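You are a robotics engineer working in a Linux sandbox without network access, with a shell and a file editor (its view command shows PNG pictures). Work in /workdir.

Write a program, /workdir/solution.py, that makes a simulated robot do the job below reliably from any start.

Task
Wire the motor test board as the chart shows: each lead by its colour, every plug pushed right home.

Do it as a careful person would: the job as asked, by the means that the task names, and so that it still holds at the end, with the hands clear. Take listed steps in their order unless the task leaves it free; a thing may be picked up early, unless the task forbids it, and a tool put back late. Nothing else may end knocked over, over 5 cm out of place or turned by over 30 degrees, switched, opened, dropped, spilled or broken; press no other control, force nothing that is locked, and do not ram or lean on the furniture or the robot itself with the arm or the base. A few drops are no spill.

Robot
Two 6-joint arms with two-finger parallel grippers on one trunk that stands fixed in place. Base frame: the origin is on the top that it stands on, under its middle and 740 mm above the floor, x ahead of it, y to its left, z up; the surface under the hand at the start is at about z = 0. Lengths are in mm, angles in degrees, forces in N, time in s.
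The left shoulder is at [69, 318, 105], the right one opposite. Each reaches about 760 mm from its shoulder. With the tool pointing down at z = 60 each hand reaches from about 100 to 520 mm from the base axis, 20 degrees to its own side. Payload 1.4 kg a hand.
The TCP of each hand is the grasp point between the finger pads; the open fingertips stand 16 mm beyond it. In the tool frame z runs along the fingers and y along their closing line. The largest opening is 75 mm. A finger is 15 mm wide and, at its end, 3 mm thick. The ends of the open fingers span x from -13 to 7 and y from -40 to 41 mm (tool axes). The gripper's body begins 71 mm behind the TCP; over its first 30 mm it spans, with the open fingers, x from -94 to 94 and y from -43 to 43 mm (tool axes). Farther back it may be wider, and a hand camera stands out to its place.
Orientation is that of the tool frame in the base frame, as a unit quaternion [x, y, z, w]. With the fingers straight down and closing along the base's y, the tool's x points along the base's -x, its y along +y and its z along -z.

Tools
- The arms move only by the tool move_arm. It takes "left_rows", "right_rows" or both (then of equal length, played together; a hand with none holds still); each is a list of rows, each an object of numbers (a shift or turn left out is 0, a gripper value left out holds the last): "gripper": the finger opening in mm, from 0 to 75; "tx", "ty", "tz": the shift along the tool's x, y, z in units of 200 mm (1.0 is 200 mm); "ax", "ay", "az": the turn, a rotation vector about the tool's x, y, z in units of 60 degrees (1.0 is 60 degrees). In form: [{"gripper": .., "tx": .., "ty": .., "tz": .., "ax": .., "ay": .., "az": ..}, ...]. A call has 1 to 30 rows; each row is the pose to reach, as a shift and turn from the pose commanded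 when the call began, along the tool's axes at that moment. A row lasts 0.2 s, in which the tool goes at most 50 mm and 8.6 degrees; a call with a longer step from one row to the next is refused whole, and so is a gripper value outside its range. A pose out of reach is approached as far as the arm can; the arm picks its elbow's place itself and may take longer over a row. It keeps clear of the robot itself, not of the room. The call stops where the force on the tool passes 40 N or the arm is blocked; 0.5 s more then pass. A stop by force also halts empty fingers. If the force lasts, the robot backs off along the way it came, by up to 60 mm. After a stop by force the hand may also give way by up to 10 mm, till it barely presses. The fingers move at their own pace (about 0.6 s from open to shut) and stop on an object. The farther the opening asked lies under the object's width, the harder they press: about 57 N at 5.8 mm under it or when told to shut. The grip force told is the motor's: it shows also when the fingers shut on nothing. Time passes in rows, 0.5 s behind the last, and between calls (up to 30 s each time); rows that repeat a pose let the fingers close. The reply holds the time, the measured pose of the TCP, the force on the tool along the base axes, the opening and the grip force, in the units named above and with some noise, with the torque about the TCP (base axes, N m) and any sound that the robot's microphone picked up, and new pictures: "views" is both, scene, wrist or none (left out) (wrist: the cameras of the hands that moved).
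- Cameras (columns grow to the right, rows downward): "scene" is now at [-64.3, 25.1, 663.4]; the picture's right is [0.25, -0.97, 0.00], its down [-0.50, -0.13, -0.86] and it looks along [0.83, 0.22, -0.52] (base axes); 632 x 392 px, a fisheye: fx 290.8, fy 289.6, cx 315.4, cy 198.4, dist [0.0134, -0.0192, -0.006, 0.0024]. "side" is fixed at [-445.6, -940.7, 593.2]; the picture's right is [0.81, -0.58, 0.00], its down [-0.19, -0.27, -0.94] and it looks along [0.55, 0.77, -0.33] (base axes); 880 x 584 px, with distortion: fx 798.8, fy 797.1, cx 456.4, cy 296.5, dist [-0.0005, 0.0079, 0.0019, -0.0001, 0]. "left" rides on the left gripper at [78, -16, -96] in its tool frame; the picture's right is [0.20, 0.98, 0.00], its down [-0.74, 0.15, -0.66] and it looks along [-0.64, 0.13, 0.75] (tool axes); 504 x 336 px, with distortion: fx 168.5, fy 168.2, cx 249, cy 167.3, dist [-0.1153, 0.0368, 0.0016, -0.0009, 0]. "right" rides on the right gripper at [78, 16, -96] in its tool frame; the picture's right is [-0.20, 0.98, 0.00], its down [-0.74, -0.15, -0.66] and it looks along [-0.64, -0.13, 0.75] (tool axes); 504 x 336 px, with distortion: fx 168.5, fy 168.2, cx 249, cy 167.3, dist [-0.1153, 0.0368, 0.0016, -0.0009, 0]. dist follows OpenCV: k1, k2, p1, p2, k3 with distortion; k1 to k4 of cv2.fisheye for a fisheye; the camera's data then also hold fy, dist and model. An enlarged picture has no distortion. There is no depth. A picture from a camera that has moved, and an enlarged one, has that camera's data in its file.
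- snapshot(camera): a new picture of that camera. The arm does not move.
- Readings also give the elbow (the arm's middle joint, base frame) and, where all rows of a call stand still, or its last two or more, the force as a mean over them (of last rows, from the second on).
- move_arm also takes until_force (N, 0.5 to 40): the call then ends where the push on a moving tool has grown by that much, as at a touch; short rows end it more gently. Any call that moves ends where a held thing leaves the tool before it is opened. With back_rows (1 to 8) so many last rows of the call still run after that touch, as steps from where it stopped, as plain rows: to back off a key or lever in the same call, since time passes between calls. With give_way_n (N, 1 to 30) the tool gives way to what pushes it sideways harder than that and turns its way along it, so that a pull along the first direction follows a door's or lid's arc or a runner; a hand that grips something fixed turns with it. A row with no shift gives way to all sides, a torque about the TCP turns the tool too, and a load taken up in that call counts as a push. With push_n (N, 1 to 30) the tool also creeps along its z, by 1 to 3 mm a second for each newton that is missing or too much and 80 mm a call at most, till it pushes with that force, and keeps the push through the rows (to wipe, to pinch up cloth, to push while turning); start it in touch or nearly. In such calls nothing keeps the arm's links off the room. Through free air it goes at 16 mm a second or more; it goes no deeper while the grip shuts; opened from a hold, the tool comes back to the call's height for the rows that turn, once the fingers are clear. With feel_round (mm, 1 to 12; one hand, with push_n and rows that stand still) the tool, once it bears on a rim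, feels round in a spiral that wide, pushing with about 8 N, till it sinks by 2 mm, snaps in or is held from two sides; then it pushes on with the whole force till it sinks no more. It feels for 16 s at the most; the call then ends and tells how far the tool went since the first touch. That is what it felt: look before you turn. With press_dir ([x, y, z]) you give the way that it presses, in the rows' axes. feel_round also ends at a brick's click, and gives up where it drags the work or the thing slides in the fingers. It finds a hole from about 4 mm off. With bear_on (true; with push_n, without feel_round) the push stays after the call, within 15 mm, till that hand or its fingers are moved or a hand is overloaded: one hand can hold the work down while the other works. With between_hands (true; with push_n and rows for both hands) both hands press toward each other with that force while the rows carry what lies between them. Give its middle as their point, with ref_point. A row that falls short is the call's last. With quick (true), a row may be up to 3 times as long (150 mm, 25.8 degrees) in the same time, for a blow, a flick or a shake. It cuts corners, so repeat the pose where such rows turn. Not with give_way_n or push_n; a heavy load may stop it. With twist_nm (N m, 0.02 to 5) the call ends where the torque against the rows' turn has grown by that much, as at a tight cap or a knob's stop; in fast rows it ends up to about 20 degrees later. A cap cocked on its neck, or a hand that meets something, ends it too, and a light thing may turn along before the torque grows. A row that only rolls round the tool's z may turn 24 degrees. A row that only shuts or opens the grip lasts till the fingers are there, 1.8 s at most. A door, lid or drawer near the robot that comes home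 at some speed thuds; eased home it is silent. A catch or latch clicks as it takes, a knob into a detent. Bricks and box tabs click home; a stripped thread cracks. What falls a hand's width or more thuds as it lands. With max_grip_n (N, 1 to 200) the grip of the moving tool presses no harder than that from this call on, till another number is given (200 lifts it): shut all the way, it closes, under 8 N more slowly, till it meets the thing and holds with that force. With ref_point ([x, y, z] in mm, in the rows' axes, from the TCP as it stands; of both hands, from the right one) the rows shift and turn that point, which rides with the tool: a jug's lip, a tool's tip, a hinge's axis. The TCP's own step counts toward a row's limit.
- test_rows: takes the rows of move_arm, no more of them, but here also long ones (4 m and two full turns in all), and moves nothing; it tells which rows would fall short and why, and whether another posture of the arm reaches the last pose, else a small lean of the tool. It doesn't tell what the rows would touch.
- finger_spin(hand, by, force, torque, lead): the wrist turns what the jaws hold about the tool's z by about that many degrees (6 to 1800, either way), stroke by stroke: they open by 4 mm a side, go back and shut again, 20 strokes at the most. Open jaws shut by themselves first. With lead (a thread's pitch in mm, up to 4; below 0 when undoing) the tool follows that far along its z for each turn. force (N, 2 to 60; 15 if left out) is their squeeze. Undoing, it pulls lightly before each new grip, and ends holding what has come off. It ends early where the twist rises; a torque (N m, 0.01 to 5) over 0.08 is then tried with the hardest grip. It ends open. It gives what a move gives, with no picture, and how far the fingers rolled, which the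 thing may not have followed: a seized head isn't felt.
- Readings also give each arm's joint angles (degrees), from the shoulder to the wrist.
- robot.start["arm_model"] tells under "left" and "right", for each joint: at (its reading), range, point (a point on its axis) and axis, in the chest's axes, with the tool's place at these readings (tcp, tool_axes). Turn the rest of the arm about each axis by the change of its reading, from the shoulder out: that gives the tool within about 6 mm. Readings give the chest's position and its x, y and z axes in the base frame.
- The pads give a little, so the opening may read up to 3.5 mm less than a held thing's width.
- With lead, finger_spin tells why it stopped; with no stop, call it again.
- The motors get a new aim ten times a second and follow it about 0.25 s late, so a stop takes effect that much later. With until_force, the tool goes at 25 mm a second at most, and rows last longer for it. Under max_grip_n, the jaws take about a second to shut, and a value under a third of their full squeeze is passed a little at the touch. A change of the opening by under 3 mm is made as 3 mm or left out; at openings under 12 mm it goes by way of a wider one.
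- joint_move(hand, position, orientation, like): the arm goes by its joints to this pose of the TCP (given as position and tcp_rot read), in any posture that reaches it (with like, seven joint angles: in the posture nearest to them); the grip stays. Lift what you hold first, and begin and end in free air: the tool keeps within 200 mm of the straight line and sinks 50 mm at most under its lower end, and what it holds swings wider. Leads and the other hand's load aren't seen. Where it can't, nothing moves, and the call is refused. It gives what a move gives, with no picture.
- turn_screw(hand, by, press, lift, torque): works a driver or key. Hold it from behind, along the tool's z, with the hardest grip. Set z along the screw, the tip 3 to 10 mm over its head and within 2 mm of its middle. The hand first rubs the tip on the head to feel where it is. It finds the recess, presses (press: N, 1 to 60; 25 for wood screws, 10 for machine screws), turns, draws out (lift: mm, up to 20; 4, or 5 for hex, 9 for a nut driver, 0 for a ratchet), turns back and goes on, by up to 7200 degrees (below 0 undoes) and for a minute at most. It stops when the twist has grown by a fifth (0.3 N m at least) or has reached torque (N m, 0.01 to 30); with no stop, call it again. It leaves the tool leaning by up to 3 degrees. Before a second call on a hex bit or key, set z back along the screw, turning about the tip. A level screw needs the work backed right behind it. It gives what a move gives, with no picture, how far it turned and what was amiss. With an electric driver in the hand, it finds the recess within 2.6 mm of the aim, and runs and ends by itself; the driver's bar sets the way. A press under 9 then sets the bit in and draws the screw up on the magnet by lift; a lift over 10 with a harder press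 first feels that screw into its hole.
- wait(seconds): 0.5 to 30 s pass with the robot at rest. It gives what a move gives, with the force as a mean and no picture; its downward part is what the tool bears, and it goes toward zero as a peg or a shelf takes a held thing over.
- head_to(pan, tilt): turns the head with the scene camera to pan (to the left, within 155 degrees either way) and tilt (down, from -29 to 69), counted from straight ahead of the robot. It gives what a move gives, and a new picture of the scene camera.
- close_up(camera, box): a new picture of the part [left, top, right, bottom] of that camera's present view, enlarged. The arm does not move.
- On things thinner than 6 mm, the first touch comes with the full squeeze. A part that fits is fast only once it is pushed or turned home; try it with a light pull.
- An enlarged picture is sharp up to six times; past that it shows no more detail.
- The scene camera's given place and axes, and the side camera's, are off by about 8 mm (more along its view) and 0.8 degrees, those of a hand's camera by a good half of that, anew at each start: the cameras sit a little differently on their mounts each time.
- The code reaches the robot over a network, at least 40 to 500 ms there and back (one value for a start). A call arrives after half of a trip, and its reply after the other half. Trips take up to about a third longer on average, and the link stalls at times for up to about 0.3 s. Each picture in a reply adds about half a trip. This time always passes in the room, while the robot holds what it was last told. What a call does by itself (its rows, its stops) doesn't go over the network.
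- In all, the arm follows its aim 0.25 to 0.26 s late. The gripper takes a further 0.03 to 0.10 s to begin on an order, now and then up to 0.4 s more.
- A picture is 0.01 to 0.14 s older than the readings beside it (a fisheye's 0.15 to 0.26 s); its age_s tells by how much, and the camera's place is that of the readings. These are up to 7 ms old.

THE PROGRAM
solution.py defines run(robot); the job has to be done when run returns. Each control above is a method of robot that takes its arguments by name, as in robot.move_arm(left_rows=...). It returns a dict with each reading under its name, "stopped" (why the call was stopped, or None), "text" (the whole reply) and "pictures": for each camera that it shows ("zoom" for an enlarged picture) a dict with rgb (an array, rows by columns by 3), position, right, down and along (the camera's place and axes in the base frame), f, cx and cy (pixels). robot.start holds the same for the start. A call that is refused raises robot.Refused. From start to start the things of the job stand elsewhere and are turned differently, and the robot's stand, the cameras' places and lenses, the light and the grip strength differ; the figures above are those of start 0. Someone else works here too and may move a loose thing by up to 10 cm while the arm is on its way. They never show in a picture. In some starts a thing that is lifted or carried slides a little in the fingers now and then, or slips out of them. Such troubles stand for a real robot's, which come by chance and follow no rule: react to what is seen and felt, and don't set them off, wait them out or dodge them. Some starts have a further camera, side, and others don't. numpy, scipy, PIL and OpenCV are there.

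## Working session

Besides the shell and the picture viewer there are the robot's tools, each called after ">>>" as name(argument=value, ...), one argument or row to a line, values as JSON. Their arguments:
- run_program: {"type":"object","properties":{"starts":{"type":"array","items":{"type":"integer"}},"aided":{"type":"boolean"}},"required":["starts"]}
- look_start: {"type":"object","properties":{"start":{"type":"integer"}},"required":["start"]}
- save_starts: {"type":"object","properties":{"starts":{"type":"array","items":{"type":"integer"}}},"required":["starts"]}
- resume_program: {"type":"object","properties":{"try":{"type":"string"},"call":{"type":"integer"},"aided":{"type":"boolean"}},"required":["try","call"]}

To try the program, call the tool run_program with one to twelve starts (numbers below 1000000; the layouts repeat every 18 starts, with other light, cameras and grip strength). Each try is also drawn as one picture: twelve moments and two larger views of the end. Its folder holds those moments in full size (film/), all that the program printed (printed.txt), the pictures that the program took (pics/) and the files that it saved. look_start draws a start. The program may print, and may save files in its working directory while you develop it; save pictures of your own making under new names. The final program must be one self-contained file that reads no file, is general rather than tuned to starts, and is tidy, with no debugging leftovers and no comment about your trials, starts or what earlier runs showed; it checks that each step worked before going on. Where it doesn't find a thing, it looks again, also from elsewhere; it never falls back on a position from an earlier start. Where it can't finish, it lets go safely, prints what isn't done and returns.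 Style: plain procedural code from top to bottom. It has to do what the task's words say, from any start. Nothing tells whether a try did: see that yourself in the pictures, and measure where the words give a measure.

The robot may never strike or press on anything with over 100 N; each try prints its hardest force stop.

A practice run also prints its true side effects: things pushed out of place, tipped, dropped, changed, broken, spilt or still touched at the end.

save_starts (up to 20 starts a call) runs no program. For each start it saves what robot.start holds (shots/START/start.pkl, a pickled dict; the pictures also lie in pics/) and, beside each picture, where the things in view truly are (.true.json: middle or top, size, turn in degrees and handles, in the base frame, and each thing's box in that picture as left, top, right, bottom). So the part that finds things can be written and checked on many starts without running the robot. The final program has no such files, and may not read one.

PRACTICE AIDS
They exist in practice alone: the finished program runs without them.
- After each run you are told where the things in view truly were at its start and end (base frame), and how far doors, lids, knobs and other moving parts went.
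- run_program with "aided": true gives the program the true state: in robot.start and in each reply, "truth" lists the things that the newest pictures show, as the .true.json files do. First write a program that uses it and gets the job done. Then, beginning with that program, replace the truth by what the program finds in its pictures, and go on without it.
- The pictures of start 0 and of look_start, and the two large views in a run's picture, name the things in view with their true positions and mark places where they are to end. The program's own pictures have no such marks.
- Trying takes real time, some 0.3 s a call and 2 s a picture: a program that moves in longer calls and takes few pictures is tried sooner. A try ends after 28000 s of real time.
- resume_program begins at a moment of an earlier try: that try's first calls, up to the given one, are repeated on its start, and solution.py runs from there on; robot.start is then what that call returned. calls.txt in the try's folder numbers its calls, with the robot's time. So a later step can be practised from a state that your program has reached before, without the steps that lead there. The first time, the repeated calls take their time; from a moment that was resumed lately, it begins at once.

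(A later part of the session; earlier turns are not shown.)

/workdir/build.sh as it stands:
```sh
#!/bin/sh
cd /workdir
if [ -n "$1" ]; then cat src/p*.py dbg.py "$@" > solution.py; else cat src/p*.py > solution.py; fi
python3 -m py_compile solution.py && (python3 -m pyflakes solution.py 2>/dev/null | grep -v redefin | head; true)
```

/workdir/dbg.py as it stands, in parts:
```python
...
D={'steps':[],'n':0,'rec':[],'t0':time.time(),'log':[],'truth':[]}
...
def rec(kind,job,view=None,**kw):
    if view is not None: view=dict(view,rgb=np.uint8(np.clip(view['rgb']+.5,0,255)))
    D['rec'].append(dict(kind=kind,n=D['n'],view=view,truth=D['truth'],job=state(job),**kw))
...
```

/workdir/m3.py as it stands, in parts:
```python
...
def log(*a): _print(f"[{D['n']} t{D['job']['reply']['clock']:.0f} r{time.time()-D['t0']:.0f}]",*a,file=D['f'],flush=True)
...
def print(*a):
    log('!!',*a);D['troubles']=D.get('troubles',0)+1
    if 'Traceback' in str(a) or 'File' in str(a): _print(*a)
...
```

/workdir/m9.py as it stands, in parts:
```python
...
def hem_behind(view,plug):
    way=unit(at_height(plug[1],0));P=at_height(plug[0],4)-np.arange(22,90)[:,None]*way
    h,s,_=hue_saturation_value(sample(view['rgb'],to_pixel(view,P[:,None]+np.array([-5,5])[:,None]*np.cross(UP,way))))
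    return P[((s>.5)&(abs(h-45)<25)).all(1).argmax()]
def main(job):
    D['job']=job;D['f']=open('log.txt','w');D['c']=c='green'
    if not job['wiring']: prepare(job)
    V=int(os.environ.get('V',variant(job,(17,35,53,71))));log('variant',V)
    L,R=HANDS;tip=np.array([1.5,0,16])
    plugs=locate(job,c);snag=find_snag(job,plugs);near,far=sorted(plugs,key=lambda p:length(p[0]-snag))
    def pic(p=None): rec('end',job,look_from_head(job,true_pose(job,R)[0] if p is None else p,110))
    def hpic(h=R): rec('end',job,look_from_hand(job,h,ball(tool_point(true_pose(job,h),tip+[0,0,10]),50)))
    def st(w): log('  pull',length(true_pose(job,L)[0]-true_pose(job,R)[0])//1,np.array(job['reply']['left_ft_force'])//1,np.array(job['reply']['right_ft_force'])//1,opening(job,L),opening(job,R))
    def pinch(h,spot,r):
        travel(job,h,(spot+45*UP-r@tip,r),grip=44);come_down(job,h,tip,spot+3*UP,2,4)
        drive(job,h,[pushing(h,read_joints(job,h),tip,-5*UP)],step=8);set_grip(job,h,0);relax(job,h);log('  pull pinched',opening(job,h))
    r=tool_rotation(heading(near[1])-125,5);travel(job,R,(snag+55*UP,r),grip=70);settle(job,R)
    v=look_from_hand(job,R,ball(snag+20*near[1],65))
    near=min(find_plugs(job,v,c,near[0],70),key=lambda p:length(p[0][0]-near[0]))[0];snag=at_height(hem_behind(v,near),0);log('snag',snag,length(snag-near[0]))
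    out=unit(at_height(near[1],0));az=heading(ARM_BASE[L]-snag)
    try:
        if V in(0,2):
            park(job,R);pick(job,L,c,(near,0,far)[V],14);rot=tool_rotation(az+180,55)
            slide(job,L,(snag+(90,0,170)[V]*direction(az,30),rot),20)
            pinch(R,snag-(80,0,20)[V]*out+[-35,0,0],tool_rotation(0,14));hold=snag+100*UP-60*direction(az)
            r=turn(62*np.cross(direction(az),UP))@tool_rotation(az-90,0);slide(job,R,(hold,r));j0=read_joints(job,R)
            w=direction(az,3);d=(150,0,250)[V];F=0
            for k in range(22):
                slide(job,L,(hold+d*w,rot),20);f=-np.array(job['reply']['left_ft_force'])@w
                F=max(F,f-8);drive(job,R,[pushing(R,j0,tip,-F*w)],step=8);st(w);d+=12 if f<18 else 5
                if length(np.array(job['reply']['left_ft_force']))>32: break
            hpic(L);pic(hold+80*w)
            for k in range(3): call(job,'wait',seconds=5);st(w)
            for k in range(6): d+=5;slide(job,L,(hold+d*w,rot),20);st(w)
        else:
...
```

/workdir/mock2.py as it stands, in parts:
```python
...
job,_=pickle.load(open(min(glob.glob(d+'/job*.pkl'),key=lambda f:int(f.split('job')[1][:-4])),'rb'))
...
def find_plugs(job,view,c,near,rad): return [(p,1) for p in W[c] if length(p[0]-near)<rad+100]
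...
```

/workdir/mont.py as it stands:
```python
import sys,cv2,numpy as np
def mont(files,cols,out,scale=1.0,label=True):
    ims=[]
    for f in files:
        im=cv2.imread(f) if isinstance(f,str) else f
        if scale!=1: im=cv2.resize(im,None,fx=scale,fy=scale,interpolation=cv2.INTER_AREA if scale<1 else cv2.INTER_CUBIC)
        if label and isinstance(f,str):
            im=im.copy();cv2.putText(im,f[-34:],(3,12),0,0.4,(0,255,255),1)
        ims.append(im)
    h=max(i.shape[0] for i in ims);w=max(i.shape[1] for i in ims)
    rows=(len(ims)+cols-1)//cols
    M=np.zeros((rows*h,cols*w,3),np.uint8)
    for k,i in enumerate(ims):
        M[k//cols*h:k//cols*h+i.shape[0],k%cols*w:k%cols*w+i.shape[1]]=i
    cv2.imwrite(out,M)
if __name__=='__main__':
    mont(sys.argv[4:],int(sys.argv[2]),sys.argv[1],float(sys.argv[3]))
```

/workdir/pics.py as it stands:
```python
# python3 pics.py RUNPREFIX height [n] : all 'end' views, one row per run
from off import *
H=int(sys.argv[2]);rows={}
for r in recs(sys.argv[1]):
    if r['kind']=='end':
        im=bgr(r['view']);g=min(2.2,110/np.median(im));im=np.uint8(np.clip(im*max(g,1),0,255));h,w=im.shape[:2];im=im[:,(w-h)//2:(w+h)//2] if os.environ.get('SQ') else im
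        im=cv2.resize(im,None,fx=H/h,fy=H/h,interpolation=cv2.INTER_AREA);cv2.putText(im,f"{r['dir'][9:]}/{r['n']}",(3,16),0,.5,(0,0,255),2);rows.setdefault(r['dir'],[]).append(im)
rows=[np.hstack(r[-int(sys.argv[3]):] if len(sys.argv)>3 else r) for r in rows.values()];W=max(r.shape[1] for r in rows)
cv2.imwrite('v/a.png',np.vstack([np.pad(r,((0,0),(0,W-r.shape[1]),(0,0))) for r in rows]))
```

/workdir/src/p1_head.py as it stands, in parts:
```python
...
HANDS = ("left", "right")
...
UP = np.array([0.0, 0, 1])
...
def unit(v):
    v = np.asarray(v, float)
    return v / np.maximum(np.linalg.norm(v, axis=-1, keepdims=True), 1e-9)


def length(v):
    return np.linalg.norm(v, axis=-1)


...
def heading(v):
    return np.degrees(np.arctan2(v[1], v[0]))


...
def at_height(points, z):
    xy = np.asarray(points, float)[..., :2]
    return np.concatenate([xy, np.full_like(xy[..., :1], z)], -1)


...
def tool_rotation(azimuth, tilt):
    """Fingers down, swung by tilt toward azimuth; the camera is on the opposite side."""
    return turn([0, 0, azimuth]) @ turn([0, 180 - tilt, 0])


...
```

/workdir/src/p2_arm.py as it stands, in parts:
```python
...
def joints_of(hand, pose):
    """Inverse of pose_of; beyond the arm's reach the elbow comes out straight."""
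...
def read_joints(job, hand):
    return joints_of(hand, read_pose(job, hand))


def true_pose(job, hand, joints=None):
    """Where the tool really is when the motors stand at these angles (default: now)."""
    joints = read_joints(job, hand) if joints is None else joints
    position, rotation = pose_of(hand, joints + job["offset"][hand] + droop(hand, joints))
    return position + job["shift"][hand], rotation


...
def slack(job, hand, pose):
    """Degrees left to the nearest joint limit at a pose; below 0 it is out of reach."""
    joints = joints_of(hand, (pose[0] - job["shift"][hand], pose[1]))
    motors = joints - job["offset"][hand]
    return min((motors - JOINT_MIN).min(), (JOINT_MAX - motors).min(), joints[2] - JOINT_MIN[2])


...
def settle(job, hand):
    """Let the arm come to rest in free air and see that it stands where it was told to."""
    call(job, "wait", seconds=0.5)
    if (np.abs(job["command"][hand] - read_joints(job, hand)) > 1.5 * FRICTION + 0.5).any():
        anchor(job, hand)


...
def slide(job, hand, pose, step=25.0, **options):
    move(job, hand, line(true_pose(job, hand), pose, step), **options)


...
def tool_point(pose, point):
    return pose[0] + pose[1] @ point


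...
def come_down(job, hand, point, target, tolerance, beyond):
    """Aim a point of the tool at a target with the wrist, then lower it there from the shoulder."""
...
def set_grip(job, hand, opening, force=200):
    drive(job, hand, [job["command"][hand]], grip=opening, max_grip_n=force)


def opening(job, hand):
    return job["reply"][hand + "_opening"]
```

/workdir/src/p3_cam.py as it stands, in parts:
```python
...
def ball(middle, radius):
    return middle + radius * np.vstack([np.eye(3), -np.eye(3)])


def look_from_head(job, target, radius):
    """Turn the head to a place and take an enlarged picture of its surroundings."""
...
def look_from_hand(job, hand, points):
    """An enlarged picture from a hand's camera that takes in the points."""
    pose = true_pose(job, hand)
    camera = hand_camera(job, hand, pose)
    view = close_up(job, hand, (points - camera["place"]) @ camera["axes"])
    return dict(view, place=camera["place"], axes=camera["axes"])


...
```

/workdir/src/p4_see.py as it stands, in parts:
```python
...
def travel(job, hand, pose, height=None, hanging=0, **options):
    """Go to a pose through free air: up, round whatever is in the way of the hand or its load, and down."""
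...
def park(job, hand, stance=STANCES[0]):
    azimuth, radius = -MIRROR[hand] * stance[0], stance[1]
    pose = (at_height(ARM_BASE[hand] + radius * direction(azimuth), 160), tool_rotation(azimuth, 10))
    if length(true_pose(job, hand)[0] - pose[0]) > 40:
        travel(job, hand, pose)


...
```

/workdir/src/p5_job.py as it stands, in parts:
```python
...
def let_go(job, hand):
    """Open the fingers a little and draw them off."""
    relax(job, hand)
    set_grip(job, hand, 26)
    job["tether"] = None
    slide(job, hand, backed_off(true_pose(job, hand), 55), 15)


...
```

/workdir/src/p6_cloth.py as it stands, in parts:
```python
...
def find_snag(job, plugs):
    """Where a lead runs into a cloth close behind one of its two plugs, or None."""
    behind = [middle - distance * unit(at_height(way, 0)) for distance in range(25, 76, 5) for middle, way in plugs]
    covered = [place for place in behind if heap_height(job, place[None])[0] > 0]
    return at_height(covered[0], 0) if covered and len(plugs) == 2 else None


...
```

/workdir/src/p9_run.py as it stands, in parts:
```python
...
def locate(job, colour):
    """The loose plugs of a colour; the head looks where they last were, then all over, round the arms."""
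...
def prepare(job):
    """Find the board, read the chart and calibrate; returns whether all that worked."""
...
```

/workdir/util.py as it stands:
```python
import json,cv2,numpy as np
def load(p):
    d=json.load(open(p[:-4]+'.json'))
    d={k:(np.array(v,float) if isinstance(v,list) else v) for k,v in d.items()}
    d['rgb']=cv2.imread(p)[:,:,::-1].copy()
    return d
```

View /workdir/v/a.png

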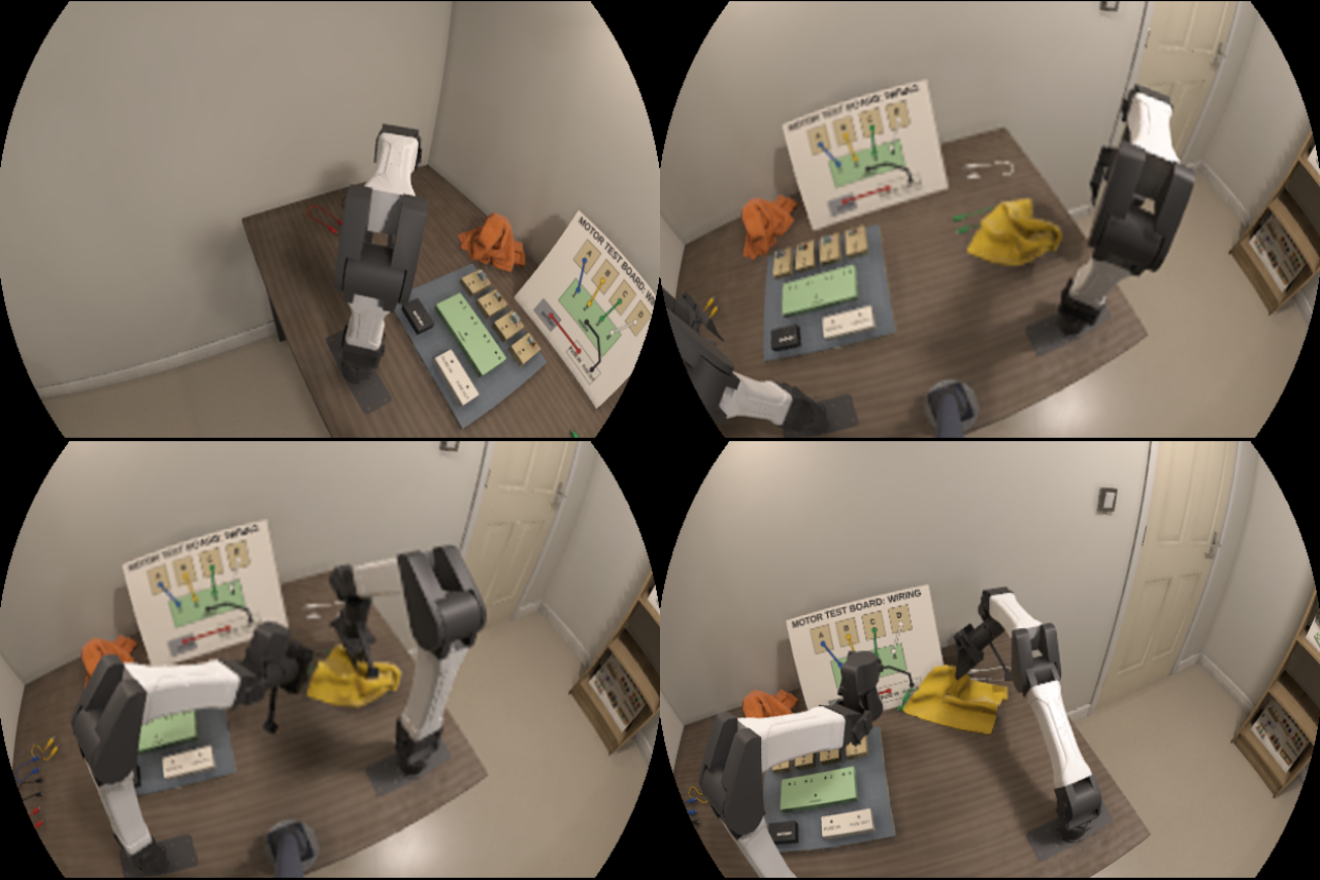

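```bash
cd /workdir
python3 - <<'E'
s=open('m9.py').read()
s=s[:s.index('def main')]+'''def main(job):
    D['job']=job;D['f']=open('log.txt','w');D['c']=c='green'
    if not job['wiring']: prepare(job)
    L,R=HANDS;tip=np.array([1.5,0,16])
    plugs=locate(job,c);snag=find_snag(job,plugs);near,far=sorted(plugs,key=lambda p:length(p[0]-snag))
    def pic(p=None): rec('end',job,look_from_head(job,true_pose(job,R)[0] if p is None else p,110))
    def hpic(h=R): rec('end',job,look_from_hand(job,h,ball(tool_point(true_pose(job,h),tip+[-15,0,0]),50)))
    for k in range(3):
        r=tool_rotation(heading(near[1])-160,5);travel(job,R,(snag+55*UP,r),grip=70);settle(job,R)
        v=look_from_hand(job,R,ball(snag+20*near[1],75))
        if k: rec('end',job,v)
        near=min(find_plugs(job,v,c,near[0],70),key=lambda p:length(p[0][0]-near[0]))[0];snag=at_height(hem_behind(v,near),0);log('snag',snag,length(snag-near[0]))
        out=unit(at_height(near[1],0));az=heading(-out)
        if k==2: break
        r=tool_rotation(az,(-20,0)[k]);spot=(at_height(near[0],0)-9*out,snag+7*out)[k]
        travel(job,R,(spot+25*UP-r@tip,r),grip=(22,16)[k]);come_down(job,R,tip,spot+(2,0)[k]*UP,1,5);set_grip(job,R,0);log('  pull cable',opening(job,R))
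        def go(z,x,tilt,yaw,**kw):
            q=tool_rotation(az+yaw,tilt);p=(spot+z*UP+x*out-q@tip,q);assert slack(job,R,p)>0;slide(job,R,p,**kw);log('  pull',read_joints(job,R).round(),opening(job,R))
        go(30,0,10,0);go(85,-10,60,25);pic()
        go(85,-10,35,25);go(85,-25,65,25);hpic()
        go(30,0,10,0);go(8,40,(-20,0)[k],0);let_go(job,R);near=(near[0]+40*out,near[1]);snag=snag+40*out
    park(job,R);pic(snag)
'''
open('m9.py','w').write(s)
E
./build.sh m3.py m9.py && for v in 17 4 10 16; do OMP_NUM_THREADS=1 timeout 300 python3 mock2.py 038_start$v 2>&1| tail -3; done; grep pull /tmp/mock/log.txt | head -8
```

```text
  File "<string>", line 1897, in main
  File "<string>", line 1896, in go
AssertionError
mock ok 64 []
mock ok 64 []
  File "<string>", line 1897, in main
  File "<string>", line 1896, in go
AssertionError
[21 t122 r0]   pull cable 10.5
[22 t123 r0]   pull [ -0.  14. 105.  67. 100. 109.] 10.5
```

```bash
cd /workdir && OMP_NUM_THREADS=1 python3 - <<'E'
from off import *
for spot in ([372,-211,0],[360,-330,0]):
  for z,tilt,az in((30,10,-90),(85,60,-65),(85,60,-50),(85,60,-35),(85,35,-50),(85,65,-50),(85,65,-30)):
    q=tool_rotation(az,tilt);print(spot,z,tilt,az,joints_of('right',(spot+z*UP-q@[1.5,0,16],q)).round())
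E
```

```text
[372, -211, 0] 30 10 -90 [ 14.  14. 106.  62. 100. 104.]
[372, -211, 0] 85 60 -65 [ 40.  22.  97.  85. 147. 118.]
[372, -211, 0] 85 60 -50 [ 41.   8. 113.  59. 150.  91.]
[372, -211, 0] 85 60 -35 [ 40.  -6. 129.  32. 147.  61.]
[372, -211, 0] 85 35 -50 [ 28.   5. 107.  60. 124.  75.]
[372, -211, 0] 85 65 -50 [ 43.  10. 114.  61. 155.  96.]
[372, -211, 0] 85 65 -30 [ 41. -10. 138.  18. 149.  51.]
[360, -330, 0] 30 10 -90 [ -8.   9. 112.  58. 100.  82.]
[360, -330, 0] 85 60 -65 [ 21.  -2. 124.  51. 150.  82.]
[360, -330, 0] 85 60 -50 [ 19. -16. 138.  26. 144.  53.]
[360, -330, 0] 85 60 -35 [ 14. -27. 148.  10. 131.  30.]
[360, -330, 0] 85 35 -50 [  5.  -9. 121.  46. 118.  49.]
[360, -330, 0] 85 65 -50 [ 22. -16. 142.  20. 149.  52.]
[360, -330, 0] 85 65 -30 [ 14. -32. 156.  -0. 129.  22.]
```

```bash
cd /workdir && sed -i 's/q=tool_rotation(az+yaw,tilt)/q=tool_rotation(heading(spot-ARM_BASE[R])-62 if yaw else az,tilt)/' m9.py && ./build.sh m3.py m9.py && for v in 17 4 10 16; do OMP_NUM_THREADS=1 timeout 300 python3 mock2.py 038_start$v 2>&1| tail -3; done
```

```text
mock ok 64 []
mock ok 64 []
mock ok 64 []
mock ok 64 []
```

>>> run_program(
  starts=[17,4,10,16],
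  aided=true,
)

```text
start 17: the program ran to its end; ended at 214 s after 125 calls; force stops 0; side effects: none; picture: runs/044_start17/film.png
truly, at the start (base frame, mm): red lead middle [190.0, 789.0, 3.0]; red plug middle [195.0, 705.0, 6.0], turned 17.0 degrees; red plug middle [235.0, 718.0, 6.0], turned -162.0 degrees; black lead middle [306.0, 782.0, 3.0]; black plug middle [281.0, 701.0, 6.0], turned -4.0 degrees; black plug middle [323.0, 699.0, 6.0], turned 178.0 degrees; blue lead middle [371.0, 806.0, 3.0]; blue plug middle [358.0, 723.0, 6.0], turned 5.0 degrees; blue plug middle [400.0, 727.0, 6.0], turned -174.0 degrees; yellow lead middle [417.0, 709.0, 3.0]; yellow plug middle [403.0, 625.0, 6.0], turned 35.0 degrees; yellow plug middle [438.0, 649.0, 6.0], turned -144.0 degrees; green lead middle [395.0, -247.0, 4.0]; green plug middle [380.0, -164.0, 7.0], turned -62.0 degrees; green plug middle [422.0, -167.0, 6.0], turned 177.0 degrees; white lead middle [553.0, -343.0, 3.0]
truly, at the end (base frame, mm): red lead middle [190.0, 789.0, 3.0]; red plug middle [195.0, 705.0, 6.0], turned 17.0 degrees; red plug middle [235.0, 718.0, 6.0], turned -162.0 degrees; black lead middle [306.0, 782.0, 3.0]; black plug middle [281.0, 701.0, 6.0], turned -4.0 degrees; black plug middle [323.0, 699.0, 6.0], turned 178.0 degrees; blue lead middle [371.0, 806.0, 3.0]; blue plug middle [358.0, 723.0, 6.0], turned 5.0 degrees; blue plug middle [400.0, 727.0, 6.0], turned -174.0 degrees; yellow lead middle [417.0, 709.0, 3.0]; yellow plug middle [403.0, 625.0, 6.0], turned 35.0 degrees; yellow plug middle [438.0, 649.0, 6.0], turned -144.0 degrees; green lead middle [388.0, -193.0, 10.0]; green plug middle [378.0, -103.0, 10.0], turned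 -38.0 degrees; green plug middle [433.0, -129.0, 6.0], turned 169.0 degrees; white lead middle [553.0, -343.0, 3.0]

start 4: the program ran to its end; ended at 132 s after 92 calls; force stops 0; side effects: none; picture: runs/044_start4/film.png
truly, at the start (base frame, mm): red lead middle [209.0, 629.0, 3.0]; red plug middle [157.0, 562.0, 6.0], turned -24.0 degrees; red plug middle [195.0, 545.0, 6.0], turned 157.0 degrees; black lead middle [292.0, 651.0, 3.0]; black plug middle [277.0, 568.0, 6.0], turned 3.0 degrees; black plug middle [320.0, 571.0, 6.0], turned -173.0 degrees; blue lead middle [287.0, 553.0, 3.0]; blue plug middle [317.0, 474.0, 6.0], turned 34.0 degrees; blue plug middle [351.0, 498.0, 6.0], turned -144.0 degrees; yellow lead middle [547.0, 502.0, 3.0]; yellow plug middle [532.0, 419.0, 6.0], turned 4.0 degrees; yellow plug middle [574.0, 422.0, 6.0], turned -175.0 degrees; green lead middle [376.0, -387.0, 3.0]; green plug middle [377.0, -304.0, 7.0], turned -57.0 degrees; green plug middle [420.0, -313.0, 6.0], turned 165.0 degrees; white lead middle [590.0, -499.0, 3.0]
truly, at the end (base frame, mm): red lead middle [209.0, 629.0, 3.0]; red plug middle [157.0, 562.0, 6.0], turned -24.0 degrees; red plug middle [195.0, 545.0, 6.0], turned 157.0 degrees; black lead middle [292.0, 651.0, 3.0]; black plug middle [277.0, 568.0, 6.0], turned 3.0 degrees; black plug middle [320.0, 571.0, 6.0], turned -173.0 degrees; blue lead middle [287.0, 553.0, 3.0]; blue plug middle [317.0, 474.0, 6.0], turned 34.0 degrees; blue plug middle [351.0, 498.0, 6.0], turned -144.0 degrees; yellow lead middle [547.0, 502.0, 3.0]; yellow plug middle [532.0, 419.0, 6.0], turned 4.0 degrees; yellow plug middle [574.0, 422.0, 6.0], turned -175.0 degrees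; green lead middle [376.0, -385.0, 3.0]; green plug middle [371.0, -299.0, 7.0], turned -82.0 degrees; green plug middle [421.0, -313.0, 6.0], turned -15.0 degrees; white lead middle [590.0, -499.0, 3.0]
py", line 294, in move
    drive(job, hand, aims, **options)
    ~~~~~^^^^^^^^^^^^^^^^^^^^^^^^^^^^
  File "solution.py", line 284, in drive
    raise Trouble(reply["stopped"])
<run_path>.Trouble: stopped in row 5 (right hand): the held thing left the tool; the commanded pose is now the measured one

start 10: the program ran to its end; ended at 220 s after 130 calls; force stops 0; side effects: none; picture: runs/044_start10/film.png
truly, at the start (base frame, mm): red lead middle [122.0, 686.0, 3.0]; red plug middle [103.0, 604.0, 6.0], turned 1.0 degrees; red plug middle [145.0, 605.0, 6.0], turned -178.0 degrees; black lead middle [267.0, 716.0, 3.0]; black plug middle [238.0, 636.0, 6.0], turned -7.0 degrees; black plug middle [280.0, 632.0, 6.0], turned 175.0 degrees; blue lead middle [370.0, 630.0, 3.0]; blue plug middle [317.0, 564.0, 6.0], turned -25.0 degrees; blue plug middle [355.0, 547.0, 6.0], turned 156.0 degrees; yellow lead middle [451.0, 638.0, 3.0]; yellow plug middle [424.0, 558.0, 6.0], turned -5.0 degrees; yellow plug middle [465.0, 555.0, 6.0], turned 176.0 degrees; green lead middle [430.0, -394.0, 4.0]; green plug middle [423.0, -307.0, 8.0], turned -59.0 degrees; green plug middle [471.0, -322.0, 6.0], turned 166.0 degrees; white lead middle [587.0, -361.0, 3.0]
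truly, at the end (base frame, mm): red lead middle [122.0, 686.0, 3.0]; red plug middle [103.0, 604.0, 6.0], turned 1.0 degrees; red plug middle [145.0, 605.0, 6.0], turned -178.0 degrees; black lead middle [267.0, 716.0, 3.0]; black plug middle [238.0, 636.0, 6.0], turned -7.0 degrees; black plug middle [280.0, 632.0, 6.0], turned 175.0 degrees; blue lead middle [370.0, 630.0, 3.0]; blue plug middle [317.0, 564.0, 6.0], turned -25.0 degrees; blue plug middle [355.0, 547.0, 6.0], turned 156.0 degrees; yellow lead middle [451.0, 638.0, 3.0]; yellow plug middle [424.0, 558.0, 6.0], turned -5.0 degrees; yellow plug middle [465.0, 555.0, 6.0], turned 176.0 degrees; green lead middle [437.0, -338.0, 13.0]; green plug middle [415.0, -247.0, 12.0], turned -83.0 degrees; green plug middle [502.0, -279.0, 6.0], turned 151.0 degrees; white lead middle [587.0, -361.0, 3.0]

start 16: the program ran to its end; ended at 172 s after 124 calls; force stops 0; side effects: none; picture: runs/044_start16/film.png
truly, at the start (base frame, mm): red lead middle [146.0, 707.0, 4.0]; red plug middle [117.0, 626.0, 6.0], turned 173.0 degrees; red plug middle [159.0, 624.0, 6.0], turned 177.0 degrees; black lead middle [203.0, 699.0, 3.0]; black plug middle [230.0, 619.0, 6.0], turned -140.0 degrees; black plug middle [266.0, 642.0, 6.0], turned -147.0 degrees; blue lead middle [383.0, 635.0, 3.0]; blue plug middle [329.0, 571.0, 6.0], turned -26.0 degrees; blue plug middle [367.0, 553.0, 6.0], turned 155.0 degrees; yellow lead middle [495.0, 581.0, 3.0]; yellow plug middle [485.0, 497.0, 6.0], turned 7.0 degrees; yellow plug middle [527.0, 503.0, 6.0], turned -172.0 degrees; green lead middle [367.0, -369.0, 3.0]; green plug middle [375.0, -285.0, 7.0], turned -70.0 degrees; green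 plug middle [415.0, -300.0, 6.0], turned 159.0 degrees; white lead middle [552.0, -370.0, 3.0]
truly, at the end (base frame, mm): red lead middle [146.0, 707.0, 4.0]; red plug middle [117.0, 626.0, 6.0], turned 173.0 degrees; red plug middle [159.0, 624.0, 6.0], turned 177.0 degrees; black lead middle [203.0, 699.0, 3.0]; black plug middle [230.0, 619.0, 6.0], turned -140.0 degrees; black plug middle [266.0, 642.0, 6.0], turned -147.0 degrees; blue lead middle [383.0, 635.0, 3.0]; blue plug middle [329.0, 571.0, 6.0], turned -26.0 degrees; blue plug middle [367.0, 553.0, 6.0], turned 155.0 degrees; yellow lead middle [495.0, 581.0, 3.0]; yellow plug middle [485.0, 497.0, 6.0], turned 7.0 degrees; yellow plug middle [527.0, 503.0, 6.0], turned -172.0 degrees; green lead middle [389.0, -309.0, 11.0]; green plug middle [379.0, -217.0, 12.0], turned -40.0 degrees; green plug middle [452.0, -255.0, 6.0], turned 156.0 degrees; white lead middle [552.0, -370.0, 3.0]
```

```bash
cd /workdir && for s in 10 16 17 4; do echo "## $s"; grep -E "cable|snag|>>|!!|vari" runs/044_start$s/log.txt | cut -d']' -f2- | tr -s ' ' | cut -c1-110; done; SQ=1 OMP_NUM_THREADS=1 python3 pics.py 044 280
```

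```text
## 10
 snag [ 419.6 -355.1 0. ] 44.394350127393146
 pull cable 10.2
 snag [ 422.3 -297.7 0. ] 22.7817267052439
 pull cable 10.2
 snag [ 422.3 -274.3 0. ] 22.77824098319377
## 16
 snag [ 355.7 -330.5 0. ] 45.38524309855575
 pull cable 10.5
 snag [ 369. -281. 0.] 27.638604097987375
 pull cable 4.3
 snag [ 372.9 -246.1 0. ] 25.690340112869997
## 17
 snag [ 369.1 -217.8 0. ] 52.334041603064364
 pull cable 10.5
 snag [ 368.6 -174.2 0. ] 42.41608127534731
 pull cable 1.5
 snag [ 371.9 -151.1 0. ] 47.36950604414631
## 4
 snag [ 360.1 -349.1 0. ] 49.35416057714254
 pull cable 10.2
 >> ['stopped in row 5 (right hand): the held thing left the tool; the commanded pose is now the measured one'
 !! py", line 294, in move
```

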